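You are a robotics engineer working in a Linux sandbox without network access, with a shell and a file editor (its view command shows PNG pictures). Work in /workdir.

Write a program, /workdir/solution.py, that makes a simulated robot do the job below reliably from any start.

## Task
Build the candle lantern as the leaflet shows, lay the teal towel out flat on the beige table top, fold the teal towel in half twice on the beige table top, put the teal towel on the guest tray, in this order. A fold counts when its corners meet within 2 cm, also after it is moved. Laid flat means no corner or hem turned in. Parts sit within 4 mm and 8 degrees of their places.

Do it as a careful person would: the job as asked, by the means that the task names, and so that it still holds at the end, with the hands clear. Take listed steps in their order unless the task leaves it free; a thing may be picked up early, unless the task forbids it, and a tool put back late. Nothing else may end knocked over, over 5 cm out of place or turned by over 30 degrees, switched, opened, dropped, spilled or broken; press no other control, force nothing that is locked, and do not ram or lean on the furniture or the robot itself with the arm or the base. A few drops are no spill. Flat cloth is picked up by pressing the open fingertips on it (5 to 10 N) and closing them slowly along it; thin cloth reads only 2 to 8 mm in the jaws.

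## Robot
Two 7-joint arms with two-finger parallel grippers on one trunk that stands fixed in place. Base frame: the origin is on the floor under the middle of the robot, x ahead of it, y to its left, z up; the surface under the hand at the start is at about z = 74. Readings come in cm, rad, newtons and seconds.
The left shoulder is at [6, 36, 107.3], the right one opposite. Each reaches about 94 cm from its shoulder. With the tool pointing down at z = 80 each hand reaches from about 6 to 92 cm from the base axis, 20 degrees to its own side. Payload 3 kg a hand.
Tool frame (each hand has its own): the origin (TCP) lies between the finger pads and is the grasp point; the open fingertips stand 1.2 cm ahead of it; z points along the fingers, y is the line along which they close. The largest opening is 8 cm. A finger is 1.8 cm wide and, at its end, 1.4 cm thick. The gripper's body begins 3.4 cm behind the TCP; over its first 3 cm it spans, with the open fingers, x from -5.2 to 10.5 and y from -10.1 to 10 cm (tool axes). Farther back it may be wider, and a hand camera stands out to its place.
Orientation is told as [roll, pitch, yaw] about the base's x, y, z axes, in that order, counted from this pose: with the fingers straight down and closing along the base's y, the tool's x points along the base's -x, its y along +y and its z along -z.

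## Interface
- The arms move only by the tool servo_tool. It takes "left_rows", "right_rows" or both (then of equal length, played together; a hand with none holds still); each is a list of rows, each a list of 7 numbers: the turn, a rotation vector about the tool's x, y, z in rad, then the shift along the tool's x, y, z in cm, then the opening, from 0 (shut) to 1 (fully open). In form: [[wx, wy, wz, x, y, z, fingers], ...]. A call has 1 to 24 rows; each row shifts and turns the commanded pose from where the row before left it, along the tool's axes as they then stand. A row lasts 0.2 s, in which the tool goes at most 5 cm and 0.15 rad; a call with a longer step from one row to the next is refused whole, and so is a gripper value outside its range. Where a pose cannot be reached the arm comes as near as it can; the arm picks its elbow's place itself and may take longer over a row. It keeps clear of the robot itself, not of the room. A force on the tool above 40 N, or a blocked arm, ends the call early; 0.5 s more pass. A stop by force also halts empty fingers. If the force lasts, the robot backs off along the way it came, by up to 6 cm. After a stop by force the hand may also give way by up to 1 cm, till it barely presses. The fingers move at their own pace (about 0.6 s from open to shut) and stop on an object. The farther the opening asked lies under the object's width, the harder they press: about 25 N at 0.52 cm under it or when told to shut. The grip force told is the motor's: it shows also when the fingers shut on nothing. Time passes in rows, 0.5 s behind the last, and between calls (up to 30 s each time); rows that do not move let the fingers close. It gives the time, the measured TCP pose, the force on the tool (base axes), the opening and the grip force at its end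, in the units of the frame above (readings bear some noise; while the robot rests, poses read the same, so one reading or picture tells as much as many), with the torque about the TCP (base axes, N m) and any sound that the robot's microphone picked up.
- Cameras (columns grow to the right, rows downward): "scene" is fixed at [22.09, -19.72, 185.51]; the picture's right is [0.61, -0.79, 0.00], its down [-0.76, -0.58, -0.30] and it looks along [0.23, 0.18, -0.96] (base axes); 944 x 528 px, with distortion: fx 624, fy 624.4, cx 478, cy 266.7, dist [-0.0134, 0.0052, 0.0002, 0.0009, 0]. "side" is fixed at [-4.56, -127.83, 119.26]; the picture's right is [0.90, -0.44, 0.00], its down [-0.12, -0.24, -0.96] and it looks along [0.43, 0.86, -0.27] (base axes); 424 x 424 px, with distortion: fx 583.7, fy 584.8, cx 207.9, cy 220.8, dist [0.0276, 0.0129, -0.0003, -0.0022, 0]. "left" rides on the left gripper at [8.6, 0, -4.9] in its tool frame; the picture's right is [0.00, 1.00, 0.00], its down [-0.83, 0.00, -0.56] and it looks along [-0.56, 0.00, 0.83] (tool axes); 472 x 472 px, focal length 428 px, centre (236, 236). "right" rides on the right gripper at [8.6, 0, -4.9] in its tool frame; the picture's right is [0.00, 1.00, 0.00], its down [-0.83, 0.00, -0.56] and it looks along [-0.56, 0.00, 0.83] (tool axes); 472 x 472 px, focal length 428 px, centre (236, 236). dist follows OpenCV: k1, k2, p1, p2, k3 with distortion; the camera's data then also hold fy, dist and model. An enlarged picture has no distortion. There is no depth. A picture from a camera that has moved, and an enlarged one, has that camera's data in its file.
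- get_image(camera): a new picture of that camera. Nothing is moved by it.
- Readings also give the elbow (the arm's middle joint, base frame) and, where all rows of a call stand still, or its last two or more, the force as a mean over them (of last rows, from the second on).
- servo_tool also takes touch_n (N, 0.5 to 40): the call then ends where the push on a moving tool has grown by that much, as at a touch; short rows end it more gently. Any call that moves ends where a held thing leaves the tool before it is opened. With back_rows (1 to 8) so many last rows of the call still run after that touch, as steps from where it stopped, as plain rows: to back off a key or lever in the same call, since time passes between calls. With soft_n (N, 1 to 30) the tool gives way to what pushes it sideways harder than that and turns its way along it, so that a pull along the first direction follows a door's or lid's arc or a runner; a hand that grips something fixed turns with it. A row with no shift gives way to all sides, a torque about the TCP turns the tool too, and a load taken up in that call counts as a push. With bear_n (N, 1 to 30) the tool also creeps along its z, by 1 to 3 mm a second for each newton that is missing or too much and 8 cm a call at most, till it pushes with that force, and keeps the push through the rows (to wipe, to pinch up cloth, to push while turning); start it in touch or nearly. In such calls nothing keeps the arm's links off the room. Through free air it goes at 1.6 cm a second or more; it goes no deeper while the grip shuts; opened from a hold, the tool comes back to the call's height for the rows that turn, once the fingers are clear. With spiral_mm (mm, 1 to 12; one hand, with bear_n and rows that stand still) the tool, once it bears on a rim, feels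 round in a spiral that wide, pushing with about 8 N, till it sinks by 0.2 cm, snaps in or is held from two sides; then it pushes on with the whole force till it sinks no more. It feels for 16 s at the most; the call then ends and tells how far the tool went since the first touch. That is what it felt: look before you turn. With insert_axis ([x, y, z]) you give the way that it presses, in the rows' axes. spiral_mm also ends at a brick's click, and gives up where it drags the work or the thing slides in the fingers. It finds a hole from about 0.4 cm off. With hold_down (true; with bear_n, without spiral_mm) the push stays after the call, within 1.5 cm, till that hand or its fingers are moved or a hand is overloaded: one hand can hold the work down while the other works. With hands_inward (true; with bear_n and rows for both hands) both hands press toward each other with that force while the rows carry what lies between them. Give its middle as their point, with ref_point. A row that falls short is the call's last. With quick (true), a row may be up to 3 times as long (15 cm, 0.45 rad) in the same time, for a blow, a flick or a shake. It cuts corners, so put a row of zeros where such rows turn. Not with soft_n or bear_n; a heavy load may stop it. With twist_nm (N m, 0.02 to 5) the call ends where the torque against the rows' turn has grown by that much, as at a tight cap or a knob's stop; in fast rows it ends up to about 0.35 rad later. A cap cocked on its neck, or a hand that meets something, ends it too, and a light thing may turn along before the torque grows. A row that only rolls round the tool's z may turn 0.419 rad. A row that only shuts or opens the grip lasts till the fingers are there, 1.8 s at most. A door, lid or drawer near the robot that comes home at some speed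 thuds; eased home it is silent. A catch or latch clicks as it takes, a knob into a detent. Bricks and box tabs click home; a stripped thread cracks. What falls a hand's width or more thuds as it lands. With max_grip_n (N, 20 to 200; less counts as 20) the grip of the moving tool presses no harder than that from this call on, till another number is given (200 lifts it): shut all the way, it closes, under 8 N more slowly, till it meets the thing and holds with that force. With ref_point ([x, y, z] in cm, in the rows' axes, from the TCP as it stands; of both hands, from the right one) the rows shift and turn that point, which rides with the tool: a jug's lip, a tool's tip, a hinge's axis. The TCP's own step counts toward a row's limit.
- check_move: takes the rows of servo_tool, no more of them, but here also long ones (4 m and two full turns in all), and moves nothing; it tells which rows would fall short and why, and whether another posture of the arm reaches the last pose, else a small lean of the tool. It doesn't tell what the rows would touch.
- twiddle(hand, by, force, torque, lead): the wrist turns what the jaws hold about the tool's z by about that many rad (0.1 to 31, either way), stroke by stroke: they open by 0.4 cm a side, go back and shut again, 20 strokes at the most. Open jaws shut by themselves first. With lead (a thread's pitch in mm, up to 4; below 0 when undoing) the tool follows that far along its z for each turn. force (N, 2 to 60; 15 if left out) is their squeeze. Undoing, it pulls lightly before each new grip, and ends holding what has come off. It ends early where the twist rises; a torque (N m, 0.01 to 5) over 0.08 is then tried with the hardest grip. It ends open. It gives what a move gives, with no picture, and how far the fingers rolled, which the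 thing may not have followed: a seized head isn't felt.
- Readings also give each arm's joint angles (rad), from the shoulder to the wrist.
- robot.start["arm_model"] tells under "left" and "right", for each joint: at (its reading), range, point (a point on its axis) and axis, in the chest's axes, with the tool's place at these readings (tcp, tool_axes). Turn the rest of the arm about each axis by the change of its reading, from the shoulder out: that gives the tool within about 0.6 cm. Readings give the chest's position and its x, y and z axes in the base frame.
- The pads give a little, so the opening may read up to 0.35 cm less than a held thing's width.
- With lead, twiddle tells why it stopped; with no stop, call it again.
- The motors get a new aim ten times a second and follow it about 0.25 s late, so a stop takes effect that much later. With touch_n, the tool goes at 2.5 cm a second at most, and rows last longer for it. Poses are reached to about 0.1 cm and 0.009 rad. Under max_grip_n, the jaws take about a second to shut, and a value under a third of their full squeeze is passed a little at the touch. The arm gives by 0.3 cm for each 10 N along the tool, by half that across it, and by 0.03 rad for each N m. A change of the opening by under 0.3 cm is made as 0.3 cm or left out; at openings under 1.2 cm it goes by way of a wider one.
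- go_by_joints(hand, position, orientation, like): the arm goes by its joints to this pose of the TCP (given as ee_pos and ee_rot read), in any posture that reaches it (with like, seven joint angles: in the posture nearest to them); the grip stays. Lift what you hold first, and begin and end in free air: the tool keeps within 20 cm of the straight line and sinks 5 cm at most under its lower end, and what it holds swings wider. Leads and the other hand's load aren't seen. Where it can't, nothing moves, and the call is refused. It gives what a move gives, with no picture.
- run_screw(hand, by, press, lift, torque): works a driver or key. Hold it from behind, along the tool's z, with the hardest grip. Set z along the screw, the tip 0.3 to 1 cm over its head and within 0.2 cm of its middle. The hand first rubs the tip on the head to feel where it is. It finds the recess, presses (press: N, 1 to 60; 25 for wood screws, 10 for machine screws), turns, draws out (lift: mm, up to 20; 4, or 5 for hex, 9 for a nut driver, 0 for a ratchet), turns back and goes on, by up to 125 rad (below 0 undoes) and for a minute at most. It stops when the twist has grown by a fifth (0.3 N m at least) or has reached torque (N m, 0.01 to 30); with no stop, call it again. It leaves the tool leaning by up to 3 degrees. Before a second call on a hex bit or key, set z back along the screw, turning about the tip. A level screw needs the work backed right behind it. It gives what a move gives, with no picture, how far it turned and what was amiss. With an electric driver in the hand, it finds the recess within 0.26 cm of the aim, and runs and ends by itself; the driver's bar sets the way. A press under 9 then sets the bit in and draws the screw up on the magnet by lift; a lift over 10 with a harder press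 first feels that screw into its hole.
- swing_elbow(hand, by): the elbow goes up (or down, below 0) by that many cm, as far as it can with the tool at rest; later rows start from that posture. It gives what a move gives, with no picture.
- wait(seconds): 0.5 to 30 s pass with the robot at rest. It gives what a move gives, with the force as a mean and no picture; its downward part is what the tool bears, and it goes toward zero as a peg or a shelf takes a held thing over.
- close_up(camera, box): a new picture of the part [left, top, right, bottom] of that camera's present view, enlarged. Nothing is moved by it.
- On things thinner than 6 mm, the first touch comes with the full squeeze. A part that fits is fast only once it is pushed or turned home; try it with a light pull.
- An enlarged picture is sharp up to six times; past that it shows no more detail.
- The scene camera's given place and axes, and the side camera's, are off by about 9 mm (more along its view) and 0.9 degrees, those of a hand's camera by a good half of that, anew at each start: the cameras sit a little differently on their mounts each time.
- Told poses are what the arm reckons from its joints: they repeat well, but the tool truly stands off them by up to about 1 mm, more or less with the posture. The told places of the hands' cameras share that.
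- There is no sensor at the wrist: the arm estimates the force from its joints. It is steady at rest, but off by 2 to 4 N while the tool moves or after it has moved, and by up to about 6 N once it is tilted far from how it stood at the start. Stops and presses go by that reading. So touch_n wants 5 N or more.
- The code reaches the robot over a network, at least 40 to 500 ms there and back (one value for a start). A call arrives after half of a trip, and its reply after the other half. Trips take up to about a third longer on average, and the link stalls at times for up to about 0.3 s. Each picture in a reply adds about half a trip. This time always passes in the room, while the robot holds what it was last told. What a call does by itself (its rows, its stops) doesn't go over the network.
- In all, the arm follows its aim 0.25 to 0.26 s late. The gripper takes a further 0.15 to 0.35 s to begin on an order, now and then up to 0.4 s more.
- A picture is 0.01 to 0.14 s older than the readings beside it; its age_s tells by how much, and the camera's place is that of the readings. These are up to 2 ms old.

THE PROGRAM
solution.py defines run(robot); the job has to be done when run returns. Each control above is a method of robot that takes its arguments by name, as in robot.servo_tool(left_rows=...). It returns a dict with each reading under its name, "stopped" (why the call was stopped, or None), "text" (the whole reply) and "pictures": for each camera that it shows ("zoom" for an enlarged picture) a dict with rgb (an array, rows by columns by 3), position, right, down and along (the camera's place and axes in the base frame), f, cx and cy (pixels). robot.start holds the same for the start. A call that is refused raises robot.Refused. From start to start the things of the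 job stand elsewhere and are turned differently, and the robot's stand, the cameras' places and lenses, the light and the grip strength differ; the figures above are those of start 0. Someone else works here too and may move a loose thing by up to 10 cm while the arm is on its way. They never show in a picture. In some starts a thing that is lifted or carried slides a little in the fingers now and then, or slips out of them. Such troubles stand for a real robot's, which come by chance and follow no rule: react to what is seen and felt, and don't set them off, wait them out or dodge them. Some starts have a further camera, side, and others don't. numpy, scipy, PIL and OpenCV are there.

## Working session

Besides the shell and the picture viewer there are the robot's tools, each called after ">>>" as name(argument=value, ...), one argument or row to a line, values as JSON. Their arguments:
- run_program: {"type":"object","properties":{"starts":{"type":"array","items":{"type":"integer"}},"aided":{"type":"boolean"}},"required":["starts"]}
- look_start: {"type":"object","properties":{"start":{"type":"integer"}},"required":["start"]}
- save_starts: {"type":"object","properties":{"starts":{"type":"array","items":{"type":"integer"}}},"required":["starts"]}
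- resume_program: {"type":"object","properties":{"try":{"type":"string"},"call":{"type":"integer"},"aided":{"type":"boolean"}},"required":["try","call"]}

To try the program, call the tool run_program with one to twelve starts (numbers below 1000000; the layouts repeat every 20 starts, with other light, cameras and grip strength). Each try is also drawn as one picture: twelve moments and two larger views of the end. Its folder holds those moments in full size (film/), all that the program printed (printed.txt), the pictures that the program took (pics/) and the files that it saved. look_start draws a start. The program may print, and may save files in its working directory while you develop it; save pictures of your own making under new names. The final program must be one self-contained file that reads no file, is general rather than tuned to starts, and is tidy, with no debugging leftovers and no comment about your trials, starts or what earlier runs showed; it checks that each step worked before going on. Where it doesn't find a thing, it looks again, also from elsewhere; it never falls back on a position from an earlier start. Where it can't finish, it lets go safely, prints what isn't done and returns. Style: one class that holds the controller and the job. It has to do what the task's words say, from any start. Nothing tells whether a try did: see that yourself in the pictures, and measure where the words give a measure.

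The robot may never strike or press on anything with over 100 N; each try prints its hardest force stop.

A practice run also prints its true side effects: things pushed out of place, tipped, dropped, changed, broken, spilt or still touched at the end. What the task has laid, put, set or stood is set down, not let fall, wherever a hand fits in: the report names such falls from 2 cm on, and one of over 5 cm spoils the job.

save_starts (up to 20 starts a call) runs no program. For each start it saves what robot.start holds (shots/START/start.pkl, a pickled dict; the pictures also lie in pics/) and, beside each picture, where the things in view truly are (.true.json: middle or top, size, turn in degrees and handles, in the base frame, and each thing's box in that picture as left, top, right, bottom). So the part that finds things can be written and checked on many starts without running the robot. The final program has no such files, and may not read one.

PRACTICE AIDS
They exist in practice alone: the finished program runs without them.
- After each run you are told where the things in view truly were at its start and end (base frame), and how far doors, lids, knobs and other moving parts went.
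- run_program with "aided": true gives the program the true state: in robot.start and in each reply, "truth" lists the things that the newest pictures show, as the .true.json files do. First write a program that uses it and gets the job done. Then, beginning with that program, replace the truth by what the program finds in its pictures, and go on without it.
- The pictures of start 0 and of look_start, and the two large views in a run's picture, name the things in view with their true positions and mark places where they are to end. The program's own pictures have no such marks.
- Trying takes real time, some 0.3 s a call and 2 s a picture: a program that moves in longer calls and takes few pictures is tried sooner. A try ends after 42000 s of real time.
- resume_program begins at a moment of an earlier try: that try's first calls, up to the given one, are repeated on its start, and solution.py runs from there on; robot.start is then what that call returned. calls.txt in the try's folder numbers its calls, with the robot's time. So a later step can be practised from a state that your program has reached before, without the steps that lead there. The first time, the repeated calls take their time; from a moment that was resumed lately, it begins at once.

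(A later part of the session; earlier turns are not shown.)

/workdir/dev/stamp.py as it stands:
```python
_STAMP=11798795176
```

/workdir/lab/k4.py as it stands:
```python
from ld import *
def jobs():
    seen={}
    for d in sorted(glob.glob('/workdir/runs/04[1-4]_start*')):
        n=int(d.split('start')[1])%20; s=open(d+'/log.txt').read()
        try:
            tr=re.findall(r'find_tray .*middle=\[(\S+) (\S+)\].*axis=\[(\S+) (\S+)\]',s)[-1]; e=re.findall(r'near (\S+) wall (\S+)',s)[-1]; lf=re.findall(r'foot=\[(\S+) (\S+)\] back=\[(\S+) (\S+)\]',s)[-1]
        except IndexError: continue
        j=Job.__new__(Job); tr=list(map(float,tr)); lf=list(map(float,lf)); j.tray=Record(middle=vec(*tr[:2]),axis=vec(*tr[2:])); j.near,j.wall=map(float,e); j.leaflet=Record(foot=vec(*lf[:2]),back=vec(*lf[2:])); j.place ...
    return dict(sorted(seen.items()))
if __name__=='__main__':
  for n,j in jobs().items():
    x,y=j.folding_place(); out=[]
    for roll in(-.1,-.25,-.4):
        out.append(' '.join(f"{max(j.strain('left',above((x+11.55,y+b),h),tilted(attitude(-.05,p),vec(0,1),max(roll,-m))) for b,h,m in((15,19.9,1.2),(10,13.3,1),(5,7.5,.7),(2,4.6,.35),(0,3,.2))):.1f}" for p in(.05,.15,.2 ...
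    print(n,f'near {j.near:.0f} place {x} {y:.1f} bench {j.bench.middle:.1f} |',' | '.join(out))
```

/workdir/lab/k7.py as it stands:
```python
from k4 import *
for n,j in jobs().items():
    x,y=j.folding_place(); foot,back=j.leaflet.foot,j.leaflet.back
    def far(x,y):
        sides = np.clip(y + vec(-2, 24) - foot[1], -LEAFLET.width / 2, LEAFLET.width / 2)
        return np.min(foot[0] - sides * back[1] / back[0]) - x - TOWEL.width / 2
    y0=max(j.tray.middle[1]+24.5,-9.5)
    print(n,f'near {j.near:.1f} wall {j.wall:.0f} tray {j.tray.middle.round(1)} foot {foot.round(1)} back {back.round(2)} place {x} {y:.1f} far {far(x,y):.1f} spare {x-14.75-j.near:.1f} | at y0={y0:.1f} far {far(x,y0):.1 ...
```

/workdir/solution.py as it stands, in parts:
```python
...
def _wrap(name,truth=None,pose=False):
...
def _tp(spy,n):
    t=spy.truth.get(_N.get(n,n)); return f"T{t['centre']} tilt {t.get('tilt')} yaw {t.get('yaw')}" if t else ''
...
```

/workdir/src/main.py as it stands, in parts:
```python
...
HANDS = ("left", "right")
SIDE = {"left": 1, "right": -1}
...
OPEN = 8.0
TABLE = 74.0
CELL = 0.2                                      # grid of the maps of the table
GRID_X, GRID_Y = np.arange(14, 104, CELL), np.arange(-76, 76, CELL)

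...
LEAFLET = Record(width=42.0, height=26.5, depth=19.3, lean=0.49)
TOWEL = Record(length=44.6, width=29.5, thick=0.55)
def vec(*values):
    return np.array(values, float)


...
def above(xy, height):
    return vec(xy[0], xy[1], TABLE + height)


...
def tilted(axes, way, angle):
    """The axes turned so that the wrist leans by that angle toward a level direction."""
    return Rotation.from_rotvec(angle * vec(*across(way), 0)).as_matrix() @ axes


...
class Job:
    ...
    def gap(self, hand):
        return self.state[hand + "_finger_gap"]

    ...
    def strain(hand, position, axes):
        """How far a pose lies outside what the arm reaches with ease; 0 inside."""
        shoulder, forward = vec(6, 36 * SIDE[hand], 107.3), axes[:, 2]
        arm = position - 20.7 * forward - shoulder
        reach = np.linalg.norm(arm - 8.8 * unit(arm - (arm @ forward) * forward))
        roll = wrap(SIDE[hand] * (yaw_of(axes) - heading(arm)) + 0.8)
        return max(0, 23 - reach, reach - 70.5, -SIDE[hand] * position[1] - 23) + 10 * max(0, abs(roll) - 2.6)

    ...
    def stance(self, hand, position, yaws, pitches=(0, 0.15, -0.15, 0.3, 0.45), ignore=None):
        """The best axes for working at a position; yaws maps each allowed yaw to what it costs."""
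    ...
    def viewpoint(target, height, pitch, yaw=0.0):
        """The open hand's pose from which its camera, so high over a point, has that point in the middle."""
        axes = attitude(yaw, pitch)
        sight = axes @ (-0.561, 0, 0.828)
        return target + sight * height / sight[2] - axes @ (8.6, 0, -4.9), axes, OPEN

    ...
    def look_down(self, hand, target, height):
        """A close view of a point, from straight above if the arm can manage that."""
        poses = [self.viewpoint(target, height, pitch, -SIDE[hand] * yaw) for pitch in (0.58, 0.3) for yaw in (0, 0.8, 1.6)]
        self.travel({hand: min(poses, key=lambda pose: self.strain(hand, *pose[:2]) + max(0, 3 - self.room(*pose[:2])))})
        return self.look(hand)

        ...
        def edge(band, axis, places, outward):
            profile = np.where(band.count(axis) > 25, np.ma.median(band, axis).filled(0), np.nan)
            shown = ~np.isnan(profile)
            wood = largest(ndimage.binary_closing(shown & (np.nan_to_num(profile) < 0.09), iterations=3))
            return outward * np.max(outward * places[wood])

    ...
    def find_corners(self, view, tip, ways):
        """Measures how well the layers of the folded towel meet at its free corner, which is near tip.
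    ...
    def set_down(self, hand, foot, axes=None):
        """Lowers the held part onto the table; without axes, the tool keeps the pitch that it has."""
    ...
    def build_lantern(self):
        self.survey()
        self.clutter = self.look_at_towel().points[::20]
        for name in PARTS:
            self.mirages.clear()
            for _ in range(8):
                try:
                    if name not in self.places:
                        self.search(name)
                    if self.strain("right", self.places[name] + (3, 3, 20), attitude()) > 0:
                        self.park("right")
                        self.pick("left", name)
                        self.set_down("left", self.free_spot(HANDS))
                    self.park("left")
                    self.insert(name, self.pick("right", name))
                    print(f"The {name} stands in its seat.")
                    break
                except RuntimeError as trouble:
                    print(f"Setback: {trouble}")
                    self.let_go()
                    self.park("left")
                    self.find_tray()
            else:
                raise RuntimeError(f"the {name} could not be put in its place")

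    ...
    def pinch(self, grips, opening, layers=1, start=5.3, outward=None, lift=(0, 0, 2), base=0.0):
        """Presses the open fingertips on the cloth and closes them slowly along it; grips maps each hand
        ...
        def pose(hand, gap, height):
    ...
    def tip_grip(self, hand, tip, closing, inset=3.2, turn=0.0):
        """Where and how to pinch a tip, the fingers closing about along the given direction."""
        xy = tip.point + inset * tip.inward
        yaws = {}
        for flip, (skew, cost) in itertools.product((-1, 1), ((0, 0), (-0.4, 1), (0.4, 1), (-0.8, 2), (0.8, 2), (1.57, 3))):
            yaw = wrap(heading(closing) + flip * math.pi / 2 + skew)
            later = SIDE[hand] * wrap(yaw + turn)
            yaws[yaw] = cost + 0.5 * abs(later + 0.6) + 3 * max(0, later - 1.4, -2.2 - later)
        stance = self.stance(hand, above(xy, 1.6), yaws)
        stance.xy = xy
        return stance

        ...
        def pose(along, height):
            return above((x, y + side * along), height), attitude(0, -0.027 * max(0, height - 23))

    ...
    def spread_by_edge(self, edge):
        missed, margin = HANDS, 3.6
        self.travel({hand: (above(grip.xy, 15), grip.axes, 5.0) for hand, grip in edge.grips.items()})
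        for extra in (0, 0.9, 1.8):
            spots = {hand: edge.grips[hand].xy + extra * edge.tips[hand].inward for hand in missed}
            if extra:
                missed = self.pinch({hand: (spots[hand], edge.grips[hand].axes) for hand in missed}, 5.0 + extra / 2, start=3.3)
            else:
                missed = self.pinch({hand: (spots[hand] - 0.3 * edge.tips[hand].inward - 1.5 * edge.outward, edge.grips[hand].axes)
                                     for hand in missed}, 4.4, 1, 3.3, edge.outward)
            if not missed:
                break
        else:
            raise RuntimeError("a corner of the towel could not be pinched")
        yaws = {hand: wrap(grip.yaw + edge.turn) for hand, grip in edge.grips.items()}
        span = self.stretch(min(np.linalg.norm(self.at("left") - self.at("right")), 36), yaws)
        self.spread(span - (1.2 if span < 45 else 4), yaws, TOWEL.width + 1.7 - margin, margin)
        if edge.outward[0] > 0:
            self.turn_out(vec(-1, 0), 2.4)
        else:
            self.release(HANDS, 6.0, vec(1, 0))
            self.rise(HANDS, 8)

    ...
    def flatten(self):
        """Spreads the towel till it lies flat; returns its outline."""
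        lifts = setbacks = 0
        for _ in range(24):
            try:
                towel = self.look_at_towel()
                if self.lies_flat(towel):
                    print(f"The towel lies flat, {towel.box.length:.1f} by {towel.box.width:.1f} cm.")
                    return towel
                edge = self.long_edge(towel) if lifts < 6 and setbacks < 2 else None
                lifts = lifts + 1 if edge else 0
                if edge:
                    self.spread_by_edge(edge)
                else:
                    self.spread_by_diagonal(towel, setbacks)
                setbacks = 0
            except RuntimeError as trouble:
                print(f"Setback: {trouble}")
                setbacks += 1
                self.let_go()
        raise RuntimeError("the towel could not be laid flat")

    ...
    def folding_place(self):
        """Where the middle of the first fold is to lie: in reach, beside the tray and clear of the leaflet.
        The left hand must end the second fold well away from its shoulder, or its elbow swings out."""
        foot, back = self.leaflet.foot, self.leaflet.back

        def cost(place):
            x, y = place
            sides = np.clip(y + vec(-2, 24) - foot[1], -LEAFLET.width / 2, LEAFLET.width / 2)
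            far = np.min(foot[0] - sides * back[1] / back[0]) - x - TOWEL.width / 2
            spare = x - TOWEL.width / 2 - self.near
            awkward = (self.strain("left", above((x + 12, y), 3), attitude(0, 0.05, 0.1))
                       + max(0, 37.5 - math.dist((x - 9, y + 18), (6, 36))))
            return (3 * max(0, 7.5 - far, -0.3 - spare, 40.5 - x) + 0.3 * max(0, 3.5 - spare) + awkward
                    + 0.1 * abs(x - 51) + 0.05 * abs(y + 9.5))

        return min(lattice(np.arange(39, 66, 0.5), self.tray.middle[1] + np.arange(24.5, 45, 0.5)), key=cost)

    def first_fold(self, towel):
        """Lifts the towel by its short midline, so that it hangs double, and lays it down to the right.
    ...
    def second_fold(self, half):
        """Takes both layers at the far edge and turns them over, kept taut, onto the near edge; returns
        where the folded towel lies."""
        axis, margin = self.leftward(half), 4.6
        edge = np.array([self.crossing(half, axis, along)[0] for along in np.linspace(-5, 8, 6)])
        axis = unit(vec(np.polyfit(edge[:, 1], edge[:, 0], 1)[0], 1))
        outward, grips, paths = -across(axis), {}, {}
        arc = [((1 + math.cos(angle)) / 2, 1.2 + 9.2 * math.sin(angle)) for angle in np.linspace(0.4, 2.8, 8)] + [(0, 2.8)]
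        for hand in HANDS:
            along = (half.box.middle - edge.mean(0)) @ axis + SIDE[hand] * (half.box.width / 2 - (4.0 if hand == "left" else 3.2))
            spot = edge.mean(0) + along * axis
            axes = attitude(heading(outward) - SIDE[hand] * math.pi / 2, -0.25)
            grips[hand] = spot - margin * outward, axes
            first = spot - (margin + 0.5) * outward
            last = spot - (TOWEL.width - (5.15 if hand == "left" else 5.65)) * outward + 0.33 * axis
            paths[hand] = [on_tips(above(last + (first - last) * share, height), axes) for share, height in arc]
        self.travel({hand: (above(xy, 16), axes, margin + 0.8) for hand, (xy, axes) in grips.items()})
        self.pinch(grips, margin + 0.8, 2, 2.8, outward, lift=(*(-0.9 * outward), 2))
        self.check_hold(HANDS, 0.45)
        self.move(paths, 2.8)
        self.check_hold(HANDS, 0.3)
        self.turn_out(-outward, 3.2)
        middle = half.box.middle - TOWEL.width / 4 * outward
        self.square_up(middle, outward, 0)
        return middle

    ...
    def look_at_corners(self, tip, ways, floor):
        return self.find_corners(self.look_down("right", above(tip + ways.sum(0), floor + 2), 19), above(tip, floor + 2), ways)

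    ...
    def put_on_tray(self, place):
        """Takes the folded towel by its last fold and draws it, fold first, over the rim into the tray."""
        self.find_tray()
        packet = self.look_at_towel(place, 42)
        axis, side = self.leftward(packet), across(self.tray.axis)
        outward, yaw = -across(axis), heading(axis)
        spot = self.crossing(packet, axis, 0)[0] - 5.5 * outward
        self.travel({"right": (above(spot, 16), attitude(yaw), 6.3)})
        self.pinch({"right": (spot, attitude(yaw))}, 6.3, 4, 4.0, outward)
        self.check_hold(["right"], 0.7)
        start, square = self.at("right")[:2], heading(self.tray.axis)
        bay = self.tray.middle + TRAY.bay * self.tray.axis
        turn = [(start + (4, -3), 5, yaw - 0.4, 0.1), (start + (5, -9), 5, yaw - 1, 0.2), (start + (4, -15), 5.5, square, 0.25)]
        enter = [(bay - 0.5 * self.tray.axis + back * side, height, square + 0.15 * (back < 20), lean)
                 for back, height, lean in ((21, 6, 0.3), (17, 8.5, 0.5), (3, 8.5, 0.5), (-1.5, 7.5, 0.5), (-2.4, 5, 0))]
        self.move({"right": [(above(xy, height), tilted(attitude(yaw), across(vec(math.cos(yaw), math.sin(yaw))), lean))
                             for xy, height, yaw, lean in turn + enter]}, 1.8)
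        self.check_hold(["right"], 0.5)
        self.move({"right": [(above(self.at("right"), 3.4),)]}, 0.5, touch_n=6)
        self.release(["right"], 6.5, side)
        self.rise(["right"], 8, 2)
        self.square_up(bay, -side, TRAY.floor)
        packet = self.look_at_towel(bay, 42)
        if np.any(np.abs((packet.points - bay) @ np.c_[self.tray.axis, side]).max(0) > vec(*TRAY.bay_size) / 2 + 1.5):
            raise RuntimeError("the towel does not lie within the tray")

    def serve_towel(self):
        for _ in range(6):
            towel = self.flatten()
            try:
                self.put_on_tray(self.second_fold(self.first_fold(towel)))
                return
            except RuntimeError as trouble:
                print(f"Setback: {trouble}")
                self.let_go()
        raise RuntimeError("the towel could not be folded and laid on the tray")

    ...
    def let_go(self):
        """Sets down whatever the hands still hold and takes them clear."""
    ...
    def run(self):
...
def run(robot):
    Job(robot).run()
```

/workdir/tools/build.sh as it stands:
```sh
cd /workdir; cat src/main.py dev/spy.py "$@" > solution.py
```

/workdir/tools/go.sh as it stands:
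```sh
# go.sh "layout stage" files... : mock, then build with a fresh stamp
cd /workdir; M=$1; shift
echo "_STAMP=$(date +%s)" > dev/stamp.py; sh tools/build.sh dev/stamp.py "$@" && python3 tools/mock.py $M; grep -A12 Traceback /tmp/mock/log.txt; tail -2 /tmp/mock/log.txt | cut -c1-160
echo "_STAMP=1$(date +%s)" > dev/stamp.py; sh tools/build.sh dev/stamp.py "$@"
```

```bash
cd /workdir && python3 - <<'E'
p='src/main.py'; s=open(p).read()
def rep(a,b,n=1):
    global s
    assert s.count(a)==n,(s.count(a),a)
    s=s.replace(a,b)
rep('''        The left hand must end the second fold well away from its shoulder, or its elbow swings out."""''',
'''        Near a wall the left hand must end the second fold well off its shoulder, or its elbow swings out."""''')
rep('''+ max(0, 37.5 - math.dist((x - 9, y + 18), (6, 36))))''','''+ (self.wall < 59) * max(0, 39 - math.dist((x - 9, y + 18), (6, 36))))''')
open(p,'w').write(s)
E
cd lab && python3 k7.py | cut -d'|' -f1 | grep -E "^(1|2|9|19) "; cd ..; awk 'length>120{print NR": "$0}' src/main.py
```

```text
1 near 28.8 wall 57 tray [ 50.  -43.5] foot [71.6  7.6] back [0.97 0.23] place 47.5 -9.5 far 7.7 spare 3.9 
2 near 23.0 wall 62 tray [ 45.1 -38.6] foot [66.   8.8] back [ 0.98 -0.21] place 41.5 0.4 far 7.5 spare 3.8 
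9 near 33.2 wall 56 tray [ 54.9 -43.9] foot [70.8 -1.6] back [ 1.   -0.03] place 48.0 -9.4 far 7.8 spare 0.0 
19 near 28.0 wall 55 tray [ 49.8 -43.3] foot [68.   1.2] back [ 0.98 -0.21] place 43.0 -9.3 far 7.6 spare 0.2 
390:         poses = [self.viewpoint(target, height, pitch, -SIDE[hand] * yaw) for pitch in (0.58, 0.3) for yaw in (0, 0.8, 1.6)]
391:         self.travel({hand: min(poses, key=lambda pose: self.strain(hand, *pose[:2]) + max(0, 3 - self.room(*pose[:2])))})
455:         barred = (np.linalg.norm(ground - self.pocket[:2], axis=1) < 5) | ((depth > -2) & (np.abs(side) < LEAFLET.width / 2 + 1))
516:             middle, angle, step, turns = centres[centre], angle + turns[turn], step / 2, np.linspace(-0.4, 0.4, 5) * step
521:             points = middle + (part.height / 2 + 0.6) * top + np.outer(np.arange(-0.6, 0.61, 0.05), np.cross(top, (0, 0, 1)))
564:             poses = [self.viewpoint(rim, *stance) for stance in ((21, 0.2, -1), (21, 0.2, 0), (close, 0, 0.3), (20, 0.2, 1))]
622:         scores = ndimage.gaussian_filter(np.minimum(runs[0], runs[1].T) * ndimage.binary_dilation(cloth, iterations=6), 1)[:160, :160]
704:             self.set_down(hand, foot, self.stance(hand, foot + (0, 0, part.grip), ease, (-0.62 if grip.pitch else 0,)).axes)
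787:             self.move({"right": [(above(home, part.lip + part.grip + 3),), (above(home, part.lip + part.grip + 1),)]}, 2.5)
890:                 steps[hand] = [pose(hand, gap, height) for gap in gaps] + [(*pose(hand, gaps[-1] - 0.4, height)[:2], 0)] * 2
927:         self.move({hand: [(self.at(hand) + (*(ahead * way), up), tilted(self.pose[hand][1], -way, 0.1)) for ahead, up in sweep]
936:         for flip, (skew, cost) in itertools.product((-1, 1), ((0, 0), (-0.4, 1), (0.4, 1), (-0.8, 2), (0.8, 2), (1.57, 3))):
950:             tips = [seen for seen in (towel.tips if towel else []) if np.linalg.norm(seen.point - tip.point) < 4 + attempt]
1088:                 cost = abs(misfit) / 2 - 8 * score + sum(max(0, tip.angle - 112) / 15 - 0.2 * tip.point[0] for tip in pair)
1099:                 missed = self.pinch({hand: (spots[hand], edge.grips[hand].axes) for hand in missed}, 5.0 + extra / 2, start=3.3)
1101:                 missed = self.pinch({hand: (spots[hand] - 0.3 * edge.tips[hand].inward - 1.5 * edge.outward, edge.grips[hand].axes)
1209:         self.move(paths([(26, 23.3, 1.2), (15, 19.9, 1.2), (10, 13.3, 1.0), (5, 7.5, 0.7), (2, 4.6, 0.35), (0, 3, 0.2)]), 4.8)
1225:         arc = [((1 + math.cos(angle)) / 2, 1.2 + 9.2 * math.sin(angle)) for angle in np.linspace(0.4, 2.8, 8)] + [(0, 2.8)]
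1227:             along = (half.box.middle - edge.mean(0)) @ axis + SIDE[hand] * (half.box.width / 2 - (4.0 if hand == "left" else 3.2))
1258:         return self.find_corners(self.look_down("right", above(tip + ways.sum(0), floor + 2), 19), above(tip, floor + 2), ways)
1270:         corners = self.look_at_corners(packet.box.middle - vec(packet.box.width, packet.box.length) / 2 @ ways, ways, floor)
1292:         turn = [(start + (4, -3), 5, yaw - 0.4, 0.1), (start + (5, -9), 5, yaw - 1, 0.2), (start + (4, -15), 5.5, square, 0.25)]
1294:                  for back, height, lean in ((21, 6, 0.3), (17, 8.5, 0.5), (3, 8.5, 0.5), (-1.5, 7.5, 0.5), (-2.4, 5, 0))]
```

```bash
cd /workdir && python3 - <<'E'
import ast
p='src/main.py'; s=open(p).read(); before=ast.dump(ast.parse(s))
def br(head,tail,indent):
    global s
    a=head+' '+tail
    assert s.count(a)==1,(s.count(a),a)
    s=s.replace(a,head+'\n'+' '*indent+tail)
def rep(a,b):
    global s
    assert s.count(a)==1,a
    s=s.replace(a,b)
br('-SIDE[hand] * yaw)','for pitch in (0.58, 0.3)',17)
br('key=lambda pose: self.strain(hand, *pose[:2])','+ max(0, 3 - self.room',31)
rep('barred = (np.linalg.norm(ground - self.pocket[:2], axis=1) < 5) | ((depth > -2) & (np.abs(side) < LEAFLET.width / 2 + 1))',
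    'barred = ((np.linalg.norm(ground - self.pocket[:2], axis=1) < 5)\n                  | ((depth > -2) & (np.abs(side) < LEAFLET.width / 2 + 1)))')
br('poses = [self.viewpoint(rim, *stance)','for stance in ((21',21)
br('[(above(home, part.lip + part.grip + 3),),','(above(home, part.lip + part.grip + 1),)]',33)
br('tilted(self.pose[hand][1], -way, 0.1))','for ahead, up in sweep]',26)
rep('for ahead, up in sweep]\n                   for hand in HANDS}, 2)','for ahead, up in sweep] for hand in HANDS}, 2)')
br('tips = [seen for seen in (towel.tips if towel else [])','if np.linalg.norm(seen.point',20)
br('(5, 7.5, 0.7),','(2, 4.6, 0.35)',25)
br('(start + (5, -9), 5, yaw - 1, 0.2),','(start + (4, -15)',16)
assert before==ast.dump(ast.parse(s))
rep('''            middle, angle, step, turns = centres[centre], angle + turns[turn], step / 2, np.linspace(-0.4, 0.4, 5) * step
''','''            middle, angle = centres[centre], angle + turns[turn]
            step, turns = step / 2, np.linspace(-0.4, 0.4, 5) * step
''')
rep('''            points = middle + (part.height / 2 + 0.6) * top + np.outer(np.arange(-0.6, 0.61, 0.05), np.cross(top, (0, 0, 1)))
''','''            line = np.outer(np.arange(-0.6, 0.61, 0.05), np.cross(top, (0, 0, 1)))
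            points = middle + (part.height / 2 + 0.6) * top + line
''')
rep('''        scores = ndimage.gaussian_filter(np.minimum(runs[0], runs[1].T) * ndimage.binary_dilation(cloth, iterations=6), 1)[:160, :160]
''','''        scores = np.minimum(runs[0], runs[1].T) * ndimage.binary_dilation(cloth, iterations=6)
        scores = ndimage.gaussian_filter(scores, 1)[:160, :160]
''')
rep('''            self.set_down(hand, foot, self.stance(hand, foot + (0, 0, part.grip), ease, (-0.62 if grip.pitch else 0,)).axes)
''','''            stance = self.stance(hand, foot + (0, 0, part.grip), ease, (-0.62 if grip.pitch else 0,))
            self.set_down(hand, foot, stance.axes)
''')
rep('''                steps[hand] = [pose(hand, gap, height) for gap in gaps] + [(*pose(hand, gaps[-1] - 0.4, height)[:2], 0)] * 2
''','''                shut = (*pose(hand, gaps[-1] - 0.4, height)[:2], 0)
                steps[hand] = [pose(hand, gap, height) for gap in gaps] + [shut] * 2
''')
rep('''        yaws = {}
        for flip, (skew, cost) in itertools.product((-1, 1), ((0, 0), (-0.4, 1), (0.4, 1), (-0.8, 2), (0.8, 2), (1.57, 3))):
''','''        yaws, skews = {}, ((0, 0), (-0.4, 1), (0.4, 1), (-0.8, 2), (0.8, 2), (1.57, 3))
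        for flip, (skew, cost) in itertools.product((-1, 1), skews):
''')
rep('''                cost = abs(misfit) / 2 - 8 * score + sum(max(0, tip.angle - 112) / 15 - 0.2 * tip.point[0] for tip in pair)
''','''                cost = abs(misfit) / 2 - 8 * score
                cost += sum(max(0, tip.angle - 112) / 15 - 0.2 * tip.point[0] for tip in pair)
''')
rep('''        for extra in (0, 0.9, 1.8):
            spots = {hand: edge.grips[hand].xy + extra * edge.tips[hand].inward for hand in missed}
            if extra:
                missed = self.pinch({hand: (spots[hand], edge.grips[hand].axes) for hand in missed}, 5.0 + extra / 2, start=3.3)
            else:
                missed = self.pinch({hand: (spots[hand] - 0.3 * edge.tips[hand].inward - 1.5 * edge.outward, edge.grips[hand].axes)
                                     for hand in missed}, 4.4, 1, 3.3, edge.outward)
            if not missed:
''','''        for inset, opening, outward in ((-0.3, 4.4, edge.outward), (0.9, 5.45, None), (1.8, 5.9, None)):
            shift = 0 if outward is None else -1.5 * outward
            grips = {hand: (edge.grips[hand].xy + inset * edge.tips[hand].inward + shift, edge.grips[hand].axes)
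                     for hand in missed}
            missed = self.pinch(grips, opening, 1, 3.3, outward)
            if not missed:
''')
rep('''        arc = [((1 + math.cos(angle)) / 2, 1.2 + 9.2 * math.sin(angle)) for angle in np.linspace(0.4, 2.8, 8)] + [(0, 2.8)]
''','''        arc = [((1 + math.cos(angle)) / 2, 1.2 + 9.2 * math.sin(angle)) for angle in np.linspace(0.4, 2.8, 8)]
        arc.append((0, 2.8))
''')
rep('''            along = (half.box.middle - edge.mean(0)) @ axis + SIDE[hand] * (half.box.width / 2 - (4.0 if hand == "left" else 3.2))
''','''            inset, short = (4.0, 5.15) if hand == "left" else (3.2, 5.65)
            along = (half.box.middle - edge.mean(0)) @ axis + SIDE[hand] * (half.box.width / 2 - inset)
''')
rep('(TOWEL.width - (5.15 if hand == "left" else 5.65))','(TOWEL.width - short)')
rep('''        return self.find_corners(self.look_down("right", above(tip + ways.sum(0), floor + 2), 19), above(tip, floor + 2), ways)
''','''        view = self.look_down("right", above(tip + ways.sum(0), floor + 2), 19)
        return self.find_corners(view, above(tip, floor + 2), ways)
''')
rep('''        corners = self.look_at_corners(packet.box.middle - vec(packet.box.width, packet.box.length) / 2 @ ways, ways, floor)
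''','''        tip = packet.box.middle - vec(packet.box.width, packet.box.length) / 2 @ ways
        corners = self.look_at_corners(tip, ways, floor)
''')
rep('''        enter = [(bay - 0.5 * self.tray.axis + back * side, height, square + 0.15 * (back < 20), lean)
                 for back, height, lean in ((21, 6, 0.3), (17, 8.5, 0.5), (3, 8.5, 0.5), (-1.5, 7.5, 0.5), (-2.4, 5, 0))]
''','''        over_rim = ((21, 6, 0.3), (17, 8.5, 0.5), (3, 8.5, 0.5), (-1.5, 7.5, 0.5), (-2.4, 5, 0))
        enter = [(bay - 0.5 * self.tray.axis + back * side, height, square + 0.15 * (back < 20), lean)
                 for back, height, lean in over_rim]
''')
open(p,'w').write(s)
E
awk 'length>120{print NR": "$0}' src/main.py; cp src/main.py solution.py; for n in 2 19 7; do python3 tools/mock.py $n 2>&1 | tail -9 | cut -c1-150 | head -9; echo; done; diff src/main_v7.py src/main.py | grep -c '^[<>]'
```

```text
The cup stands in its seat.
The candle stands in its seat.
The chimney stands in its seat.
The towel lies flat, 44.6 by 29.6 cm.
The folded towel's corners meet within 0.9 cm.
The folded towel's corners meet within 1.0 cm.
Done: the lantern is built and the folded towel lies on the tray.

The cup stands in its seat.
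The candle stands in its seat.
The chimney stands in its seat.
The towel lies flat, 44.6 by 29.6 cm.
The folded towel's corners meet within 0.9 cm.
The folded towel's corners meet within 0.9 cm.
Done: the lantern is built and the folded towel lies on the tray.

The cup stands in its seat.
The candle stands in its seat.
The chimney stands in its seat.
The towel lies flat, 44.6 by 29.6 cm.
The folded towel's corners meet within 0.9 cm.
The folded towel's corners meet within 0.9 cm.
Done: the lantern is built and the folded towel lies on the tray.

172
```

```bash
cd /workdir && python3 - <<'E'
p='src/main.py'; s=open(p).read()
def rep(a,b,n=1):
    global s
    assert s.count(a)==n,(s.count(a),a)
    s=s.replace(a,b)
rep('''TABLE = 74.0
''','''TABLE = 74.0
PATIENCE = 3000                                 # seconds after which the towel is not spread anew
''')
rep('''        lifts = setbacks = 0
        for _ in range(24):
            try:
''','''        lifts = setbacks = 0
        while self.state["t"] < PATIENCE and setbacks < 12:
            try:
''')
rep('''        for _ in range(6):
            towel = self.flatten()
            try:
                self.put_on_tray(self.second_fold(self.first_fold(towel)))
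                return
            except RuntimeError as trouble:
                print(f"Setback: {trouble}")
                self.let_go()
        raise''','''        for _ in range(8):
            towel = self.flatten()
            try:
                self.put_on_tray(self.second_fold(self.first_fold(towel)))
                return
            except RuntimeError as trouble:
                print(f"Setback: {trouble}")
                self.let_go()
        raise''')
open(p,'w').write(s)
E
cat > dev/b6.py <<'E'
import os, json
_CAP=2200; _REAL=9000; _T0=_time.time()
_O=[0,1,2,3]
_pl=Job.play
def _play(j,*a,**k):
    if _time.time()-_T0>_REAL: raise TimeoutError('real cap')
    return _pl(j,*a,**k)
Job.play=_play
def _K(j): return np.array(j.robot.truth.get('teal towel',{}).get('own_corners',np.zeros((4,3))))-[0,0,74]
def _L(j): return _K(j)[_O]
def _rec(j,tag,**k): print('DATA',json.dumps(dict(tag=tag,t=j.state['t'],v=j.robot.n,K=_K(j).round(2).tolist(),O=[int(o) for o in _O],top=round(j.robot.truth.get('teal towel',{}).get('top_z',74)-74,2),**k)),flush=True)
for _n in('square_up','fallen_spots'): _wrap(_n)
_wrap('fit_fallen',lambda j,s,v,n,*a:_tp(s,n)); _wrap('stand_up',lambda j,s,n,*a:_tp(s,n),True); _wrap('grasp',lambda j,s,h,n,*a:_tp(s,n)+str(j.state[h+'_ee_rot'])+str(j.state[h+'_joint angles']),True)
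def _after(name,fn):
    old=getattr(Job,name)
    def w(j,*a,**k): return fn(j,old,*a,**k)
    setattr(Job,name,w)
def _ff(j,old,towel):
    K=_K(j); o=np.argsort(K[:,1]); b=sorted(o[:2],key=lambda i:K[i,0]); t=sorted(o[2:],key=lambda i:K[i,0]); _O[:]=[b[0],t[0],t[1],b[1]]
    _rec(j,'flat',psi=-.035,near=.38,far=.33)
    try: return old(j,towel)
    finally: _rec(j,'half')
_after('first_fold',_ff)
def _ch(j,old,hands,*a):
    if j.robot.stack[-1:]==['first_fold']: _rec(j,'hang')
    return old(j,hands,*a)
_after('check_hold',_ch)
_B=[0,0]
def _pi(j,old,*a,**k):
    r=old(j,*a,**k); _B[:]=_L(j),j.gap('right'); return r
_after('pinch',_pi)
def _tg(j,old,c,ways,floor):
    A=_L(j); old(j,c,ways,floor)
    _rec(j,'tug',skim=0,g=_B[1],floor=floor,u=ways[0].round(3).tolist(),lag=c.lag.round(2).tolist(),A=A.round(2).tolist(),B=_B[0].round(2).tolist())
_after('tug',_tg)
def _lc(j,old,tip,ways,floor):
    c=old(j,tip,ways,floor); _rec(j,'meas',floor=floor,u=ways[0].round(3).tolist(),tip=tip.round(2).tolist(),outer=c.outer.round(2).tolist(),top4=c.top.round(2).tolist(),spread=round(c.spread,2)); return c
_after('look_at_corners',_lc)
def _job(j):
    j.run(); _rec(j,'done')
E
TRUTH=1 sh tools/go.sh "19" dev/b6.py; tail -3 solution.py | cut -c1-100
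```

```text
DATA {"tag": "done", "t": 373.29999999999984, "v": 53, "K": [[67.6, 22.5, 0.3], [38.3, 22.3, 0.3], [38.6, -22.3, 0.3], [68.1, -22.0, 0.3]], "O": [2, 1, 0, 3], "
END 373.29999999999984 real 11
_after('look_at_corners',_lc)
def _job(j):
    j.run(); _rec(j,'done')
```

>>> run_program(
  starts=[160,162,166,168,169,170,172,175,178,179,199,277],
  aided=true,
)

```text
start 160: the program ran to its end; ended at 708 s after 309 calls; force stops 0; side effects: none; picture: runs/046_start160/film.png
truly, at the start (base frame, cm): brass candle cup middle [47.4, 36.3, 75.1], turned 120.0 degrees; votive candle middle [33.4, 17.6, 76.7], turned 42.0 degrees; amber glass chimney middle [50.2, 21.9, 78.2], turned -113.0 degrees; teal towel middle [50.0, -12.5, 76.1], its own corners [[43.2, -10.2, 74.3], [52.0, 0.4, 75.0], [60.7, -22.1, 74.3], [38.8, -16.4, 75.2]], 27% lying open; beige table top top [63.4, -14.0, 74.0], turned -90.0 degrees; guest tray top [46.9, -48.5, 74.6], turned -90.0 degrees; guest tray middle [50.4, -48.5, 75.1], turned -90.0 degrees; leaflet middle [84.0, 0.4, 87.3], turned -92.0 degrees
truly, at the end (base frame, cm): brass candle cup middle [64.0, -48.4, 75.7], turned -7.0 degrees; votive candle middle [63.9, -48.4, 77.7], turned 42.0 degrees; amber glass chimney middle [64.0, -48.4, 79.2], turned -113.0 degrees; teal towel middle [46.0, -48.8, 75.9], its own corners [[56.0, -41.0, 75.6], [56.3, -40.7, 76.2], [56.1, -42.1, 77.1], [55.9, -41.2, 74.9]], 26% lying open; beige table top top [63.4, -14.0, 74.0], turned -90.0 degrees; guest tray top [46.9, -48.5, 74.6], turned -90.0 degrees; guest tray middle [50.4, -48.5, 75.1], turned -90.0 degrees

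start 162: the program ran to its end; ended at 811 s after 374 calls; force stops 0; side effects: none; picture: runs/046_start162/film.png
truly, at the start (base frame, cm): brass candle cup middle [40.6, 36.3, 75.1], turned -168.0 degrees; votive candle middle [52.4, 40.1, 76.7], turned -110.0 degrees; amber glass chimney middle [54.3, 27.2, 78.2], turned 126.0 degrees; teal towel middle [45.5, -5.3, 76.0], its own corners [[39.1, -2.6, 74.3], [48.8, 7.3, 74.8], [53.6, -18.0, 74.3], [35.5, -8.2, 76.0]], 29% lying open; beige table top top [58.4, -4.0, 74.0], turned -90.0 degrees; guest tray top [41.9, -38.5, 74.6], turned -90.0 degrees; leaflet middle [75.9, 7.2, 87.3], turned -103.0 degrees; guest tray middle [45.4, -38.5, 75.1], turned -90.0 degrees
truly, at the end (base frame, cm): brass candle cup middle [59.3, -39.1, 75.7], turned -173.0 degrees; votive candle middle [59.4, -39.1, 77.7], turned -70.0 degrees; amber glass chimney middle [59.3, -39.2, 79.2], turned 126.0 degrees; teal towel middle [42.1, -38.7, 76.0], its own corners [[51.1, -29.8, 76.1], [50.7, -29.9, 75.5], [50.3, -29.2, 74.9], [51.0, -31.0, 78.2]], 26% lying open; beige table top top [58.4, -4.0, 74.0], turned -90.0 degrees; guest tray top [42.2, -38.6, 74.6], turned -91.0 degrees; guest tray middle [45.7, -38.7, 75.1], turned -91.0 degrees

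start 166: the program ran to its end; ended at 841 s after 371 calls; force stops 0; side effects: none; picture: runs/046_start166/film.png
truly, at the start (base frame, cm): brass candle cup middle [65.6, 37.3, 75.1], turned 106.0 degrees; votive candle middle [69.2, 21.6, 76.7], turned 121.0 degrees; amber glass chimney middle [48.1, 29.2, 78.2], turned 104.0 degrees; teal towel middle [63.7, 0.0, 76.1], its own corners [[60.2, 6.1, 74.3], [74.1, 8.2, 75.3], [62.6, -13.5, 74.3], [52.6, 4.2, 74.4]], 27% lying open; beige table top top [73.4, -4.0, 74.0], turned -90.0 degrees; guest tray top [56.9, -38.5, 74.6], turned -90.0 degrees; guest tray middle [60.4, -38.5, 75.1], turned -90.0 degrees; leaflet middle [87.7, 13.2, 87.3], turned -79.0 degrees
truly, at the end (base frame, cm): brass candle cup middle [74.1, -38.4, 75.7], turned 106.0 degrees; votive candle middle [74.1, -38.3, 77.7], turned 120.0 degrees; amber glass chimney middle [74.0, -38.2, 79.2], turned 104.0 degrees; teal towel middle [56.3, -38.7, 75.9], its own corners [[65.8, -30.0, 76.2], [66.0, -30.3, 75.6], [65.9, -30.8, 74.9], [65.4, -31.1, 78.1]], 25% lying open; beige table top top [73.4, -4.0, 74.0], turned -90.0 degrees; guest tray top [56.9, -38.5, 74.6], turned -90.0 degrees; guest tray middle [60.5, -38.5, 75.1], turned -90.0 degrees

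start 168: the program ran to its end; ended at 643 s after 312 calls; force stops 0; side effects: none; picture: runs/046_start168/film.png
truly, at the start (base frame, cm): brass candle cup middle [31.5, 19.7, 75.1], turned 111.0 degrees; votive candle middle [56.5, 39.4, 76.7], turned -72.0 degrees; amber glass chimney middle [45.5, 51.8, 78.2], turned -46.0 degrees; teal towel middle [45.7, 2.8, 75.9], its own corners [[39.6, 6.0, 74.3], [48.4, 15.5, 74.8], [53.3, -9.6, 74.3], [33.1, -0.5, 75.0]], 29% lying open; beige table top top [58.4, 1.0, 74.0], turned -90.0 degrees; guest tray top [41.9, -33.5, 74.6], turned -90.0 degrees; guest tray middle [45.4, -33.5, 75.1], turned -90.0 degrees; leaflet middle [77.2, 6.5, 87.3], turned -101.0 degrees
truly, at the end (base frame, cm): brass candle cup middle [58.9, -33.4, 75.7], turned 110.0 degrees; votive candle middle [58.8, -33.3, 77.7], turned -71.0 degrees; amber glass chimney middle [59.0, -33.3, 79.2], turned -45.0 degrees; teal towel middle [41.1, -32.9, 75.9], its own corners [[49.8, -23.7, 76.7], [50.5, -24.0, 75.2], [49.4, -24.0, 74.9], [50.3, -25.0, 77.2]], 26% lying open; beige table top top [58.4, 1.0, 74.0], turned -90.0 degrees; guest tray top [41.9, -33.5, 74.6], turned -90.0 degrees; guest tray middle [45.4, -33.5, 75.1], turned -90.0 degrees

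start 169: the program ran to its end; ended at 710 s after 342 calls; force stops 0; side effects: none; picture: runs/046_start169/film.png
truly, at the start (base frame, cm): brass candle cup middle [56.5, 41.5, 75.1], turned 63.0 degrees; votive candle middle [57.9, 30.3, 76.7], turned 9.0 degrees; amber glass chimney middle [69.7, 27.3, 78.2], turned -159.0 degrees; teal towel middle [54.2, -8.4, 76.1], its own corners [[47.6, -5.0, 74.3], [57.6, 4.4, 75.0], [61.8, -19.8, 74.3], [43.4, -10.6, 75.7]], 29% lying open; beige table top top [68.4, -9.0, 74.0], turned -90.0 degrees; guest tray top [51.9, -43.5, 74.6], turned -90.0 degrees; guest tray middle [55.4, -43.5, 75.1], turned -90.0 degrees; leaflet middle [80.8, -1.4, 87.3], turned -92.0 degrees
truly, at the end (base frame, cm): brass candle cup middle [68.8, -43.7, 75.7], turned 116.0 degrees; votive candle middle [68.9, -43.7, 77.7], turned 12.0 degrees; amber glass chimney middle [68.8, -43.7, 79.2], turned -165.0 degrees; teal towel middle [51.8, -43.8, 76.0], its own corners [[61.4, -37.7, 74.9], [62.3, -36.1, 76.3], [62.8, -35.5, 75.1], [61.9, -38.8, 75.4]], 28% lying open; beige table top top [68.4, -9.0, 74.0], turned -90.0 degrees; guest tray top [51.8, -43.6, 74.6], turned -90.0 degrees; guest tray middle [55.4, -43.6, 75.1], turned -90.0 degrees

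start 170: the program ran to its end; ended at 625 s after 286 calls; force stops 0; side effects: none; picture: runs/046_start170/film.png
truly, at the start (base frame, cm): brass candle cup middle [50.5, 28.9, 75.1], turned -127.0 degrees; votive candle middle [41.0, 12.2, 76.7], turned 88.0 degrees; amber glass chimney middle [61.8, 31.3, 78.2], turned 113.0 degrees; teal towel middle [63.0, -11.5, 76.0], its own corners [[57.1, -7.6, 74.3], [67.6, 0.5, 74.9], [69.2, -24.4, 74.3], [50.4, -13.1, 75.1]], 28% lying open; beige table top top [68.4, -14.0, 74.0], turned -90.0 degrees; guest tray top [51.9, -48.5, 74.6], turned -90.0 degrees; leaflet middle [84.4, -2.3, 87.3], turned -86.0 degrees; guest tray middle [55.4, -48.5, 75.1], turned -90.0 degrees
truly, at the end (base frame, cm): brass candle cup middle [69.0, -48.5, 75.7], turned -128.0 degrees; votive candle middle [69.1, -48.5, 77.7], turned 87.0 degrees; amber glass chimney middle [69.1, -48.4, 79.2], turned 113.0 degrees; teal towel middle [51.7, -47.5, 75.9], its own corners [[61.6, -39.6, 75.5], [61.7, -39.2, 76.4], [61.5, -40.2, 77.1], [61.3, -39.8, 74.9]], 26% lying open; beige table top top [68.4, -14.0, 74.0], turned -90.0 degrees; guest tray top [51.9, -48.5, 74.6], turned -90.0 degrees; guest tray middle [55.4, -48.5, 75.1], turned -90.0 degrees

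start 172: the program ran to its end; ended at 657 s after 314 calls; force stops 0; side effects: none; picture: runs/046_start172/film.png
truly, at the start (base frame, cm): brass candle cup middle [50.3, 28.3, 75.1], turned -128.0 degrees; votive candle middle [53.5, 47.0, 76.7], turned 121.0 degrees; amber glass chimney middle [62.3, 39.9, 78.2], turned 136.0 degrees; teal towel middle [60.5, -1.6, 76.0], its own corners [[54.4, 1.8, 74.3], [64.3, 10.9, 74.8], [69.2, -14.7, 74.3], [48.2, -5.3, 74.6]], 30% lying open; beige table top top [68.4, -4.0, 74.0], turned -90.0 degrees; guest tray top [51.9, -38.5, 74.6], turned -90.0 degrees; leaflet middle [86.6, -6.3, 87.3], turned -84.0 degrees; guest tray middle [55.4, -38.5, 75.1], turned -90.0 degrees
truly, at the end (base frame, cm): brass candle cup middle [69.3, -38.3, 75.7], turned 170.0 degrees; votive candle middle [69.4, -38.3, 77.7], turned 142.0 degrees; amber glass chimney middle [69.2, -38.2, 79.2], turned 135.0 degrees; teal towel middle [51.1, -39.1, 75.9], its own corners [[60.3, -29.9, 76.0], [60.5, -30.5, 75.5], [59.8, -30.6, 74.9], [60.1, -31.6, 78.3]], 26% lying open; beige table top top [68.4, -4.0, 74.0], turned -90.0 degrees; guest tray top [52.1, -38.2, 74.6], turned -90.0 degrees; guest tray middle [55.7, -38.3, 75.1], turned -90.0 degrees

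start 175: the program ran to its end; ended at 1274 s after 540 calls; force stops 0; side effects: none; picture: runs/046_start175/film.png
truly, at the start (base frame, cm): brass candle cup middle [52.6, 32.7, 75.1], turned 36.0 degrees; votive candle middle [59.1, 40.9, 76.7], turned 94.0 degrees; amber glass chimney middle [72.5, 33.5, 78.2], turned -124.0 degrees; teal towel middle [56.8, -3.9, 75.9], its own corners [[50.5, -0.8, 74.3], [60.2, 9.0, 75.1], [65.2, -15.9, 74.3], [43.7, -15.6, 74.3]], 33% lying open; beige table top top [73.4, 1.0, 74.0], turned -90.0 degrees; guest tray top [56.9, -33.5, 74.6], turned -90.0 degrees; guest tray middle [60.4, -33.5, 75.1], turned -90.0 degrees
truly, at the end (base frame, cm): brass candle cup middle [73.8, -33.7, 75.7], turned -10.0 degrees; votive candle middle [73.8, -33.7, 77.7], turned 95.0 degrees; amber glass chimney middle [73.9, -33.7, 79.2], turned -124.0 degrees; teal towel middle [56.1, -32.8, 75.9], its own corners [[66.4, -26.4, 77.0], [66.2, -25.9, 74.9], [66.7, -25.4, 75.5], [66.6, -25.1, 77.0]], 25% lying open; beige table top top [73.4, 1.0, 74.0], turned -90.0 degrees; guest tray top [56.8, -33.5, 74.6], turned -90.0 degrees; guest tray middle [60.4, -33.5, 75.1], turned -90.0 degrees

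start 178: the program ran to its end; ended at 689 s after 323 calls; force stops 0; side effects: none; picture: runs/046_start178/film.png
truly, at the start (base frame, cm): brass candle cup middle [45.7, 14.0, 75.1], turned 26.0 degrees; votive candle middle [77.5, 14.0, 76.7], turned 110.0 degrees; amber glass chimney middle [68.1, 30.9, 78.2], turned -30.0 degrees; teal towel middle [64.9, -14.2, 76.1], its own corners [[61.0, -8.5, 74.3], [74.8, -5.3, 75.4], [67.1, -28.9, 74.3], [53.9, -10.4, 75.0]], 28% lying open; beige table top top [73.4, -14.0, 74.0], turned -90.0 degrees; guest tray top [56.9, -48.5, 74.6], turned -90.0 degrees; guest tray middle [60.4, -48.5, 75.1], turned -90.0 degrees
truly, at the end (base frame, cm): brass candle cup middle [73.8, -48.4, 75.7], turned 25.0 degrees; votive candle middle [73.9, -48.4, 77.7], turned 111.0 degrees; amber glass chimney middle [73.9, -48.4, 79.2], turned -30.0 degrees; teal towel middle [56.7, -48.6, 75.9], its own corners [[65.2, -39.4, 76.2], [65.4, -39.4, 75.5], [65.4, -39.4, 74.9], [65.2, -40.5, 77.9]], 26% lying open; beige table top top [73.4, -14.0, 74.0], turned -90.0 degrees; guest tray top [56.8, -48.5, 74.6], turned -90.0 degrees; guest tray middle [60.3, -48.5, 75.1], turned -90.0 degrees

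start 179: the program ran to its end; ended at 982 s after 411 calls; force stops 0; side effects: none; picture: runs/046_start179/film.png
truly, at the start (base frame, cm): brass candle cup middle [56.5, 21.8, 75.1], turned -158.0 degrees; votive candle middle [41.8, 36.7, 76.7], turned 57.0 degrees; amber glass chimney middle [40.6, 22.6, 78.2], turned -159.0 degrees; teal towel middle [54.9, -3.3, 76.2], its own corners [[48.2, -1.8, 74.3], [55.8, 9.7, 75.1], [65.3, -12.2, 74.3], [44.4, -7.7, 75.3]], 27% lying open; beige table top top [63.4, -9.0, 74.0], turned -90.0 degrees; guest tray top [46.9, -43.5, 74.6], turned -90.0 degrees; guest tray middle [50.4, -43.5, 75.1], turned -90.0 degrees; leaflet middle [77.7, -0.1, 87.3], turned -102.0 degrees
truly, at the end (base frame, cm): brass candle cup middle [64.0, -43.6, 75.7], turned 164.0 degrees; votive candle middle [64.0, -43.6, 77.7], turned 11.0 degrees; amber glass chimney middle [63.9, -43.7, 79.2], turned -164.0 degrees; teal towel middle [45.7, -43.4, 75.9], its own corners [[55.8, -35.5, 75.6], [55.5, -34.9, 76.3], [55.3, -36.2, 76.8], [54.8, -35.1, 74.9]], 26% lying open; beige table top top [63.4, -9.0, 74.0], turned -90.0 degrees; guest tray top [46.9, -43.5, 74.6], turned -90.0 degrees; guest tray middle [50.4, -43.5, 75.1], turned -90.0 degrees

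start 199: the program ran to its end; ended at 795 s after 368 calls; force stops 0; side effects: none; picture: runs/046_start199/film.png
truly, at the start (base frame, cm): brass candle cup middle [56.5, 21.8, 75.1], turned -158.0 degrees; votive candle middle [41.8, 36.7, 76.7], turned 57.0 degrees; amber glass chimney middle [40.6, 22.6, 78.2], turned -159.0 degrees; teal towel middle [54.9, -3.3, 76.2], its own corners [[48.2, -1.8, 74.3], [55.8, 9.7, 75.1], [65.3, -12.2, 74.3], [44.4, -7.7, 75.3]], 27% lying open; beige table top top [63.4, -9.0, 74.0], turned -90.0 degrees; guest tray top [46.9, -43.5, 74.6], turned -90.0 degrees; guest tray middle [50.4, -43.5, 75.1], turned -90.0 degrees; leaflet middle [77.7, -0.1, 87.3], turned -102.0 degrees
truly, at the end (base frame, cm): brass candle cup middle [64.0, -43.5, 75.7], turned 165.0 degrees; votive candle middle [64.1, -43.6, 77.7], turned 11.0 degrees; amber glass chimney middle [64.1, -43.4, 79.2], turned -159.0 degrees; teal towel middle [46.7, -43.1, 75.9], its own corners [[57.0, -34.5, 76.4], [56.6, -35.3, 75.7], [56.1, -35.4, 74.9], [56.5, -36.1, 78.1]], 27% lying open; beige table top top [63.4, -9.0, 74.0], turned -90.0 degrees; guest tray top [46.9, -43.5, 74.6], turned -90.0 degrees; guest tray middle [50.4, -43.5, 75.1], turned -90.0 degrees

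start 277: the program ran to its end; ended at 1340 s after 559 calls; force stops 0; side effects: none; picture: runs/046_start277/film.png
truly, at the start (base frame, cm): brass candle cup middle [71.8, 50.3, 75.1], turned -157.0 degrees; votive candle middle [49.8, 44.0, 76.7], turned 103.0 degrees; amber glass chimney middle [73.6, 34.1, 78.2], turned 46.0 degrees; teal towel middle [58.8, 0.0, 75.9], its own corners [[55.2, 6.3, 74.3], [69.2, 8.4, 75.6], [58.8, -14.2, 74.3], [43.2, -1.9, 74.3]], 31% lying open; beige table top top [68.4, 1.0, 74.0], turned -90.0 degrees; guest tray top [51.9, -33.5, 74.6], turned -90.0 degrees; guest tray middle [55.4, -33.5, 75.1], turned -90.0 degrees; leaflet middle [86.6, 5.4, 87.3], turned -75.0 degrees
truly, at the end (base frame, cm): brass candle cup middle [69.4, -33.1, 75.7], turned -160.0 degrees; votive candle middle [69.5, -33.1, 77.7], turned 102.0 degrees; amber glass chimney middle [69.4, -33.3, 79.2], turned 79.0 degrees; teal towel middle [49.8, 6.8, 74.3], its own corners [[34.9, 28.8, 75.1], [64.1, 29.2, 74.3], [64.2, -15.6, 74.3], [34.7, -15.0, 74.3]], 100% lying open; beige table top top [68.4, 1.0, 74.0], turned -90.0 degrees; guest tray top [52.3, -33.0, 74.6], turned -90.0 degrees; guest tray middle [55.8, -33.1, 75.1], turned -90.0 degrees
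```

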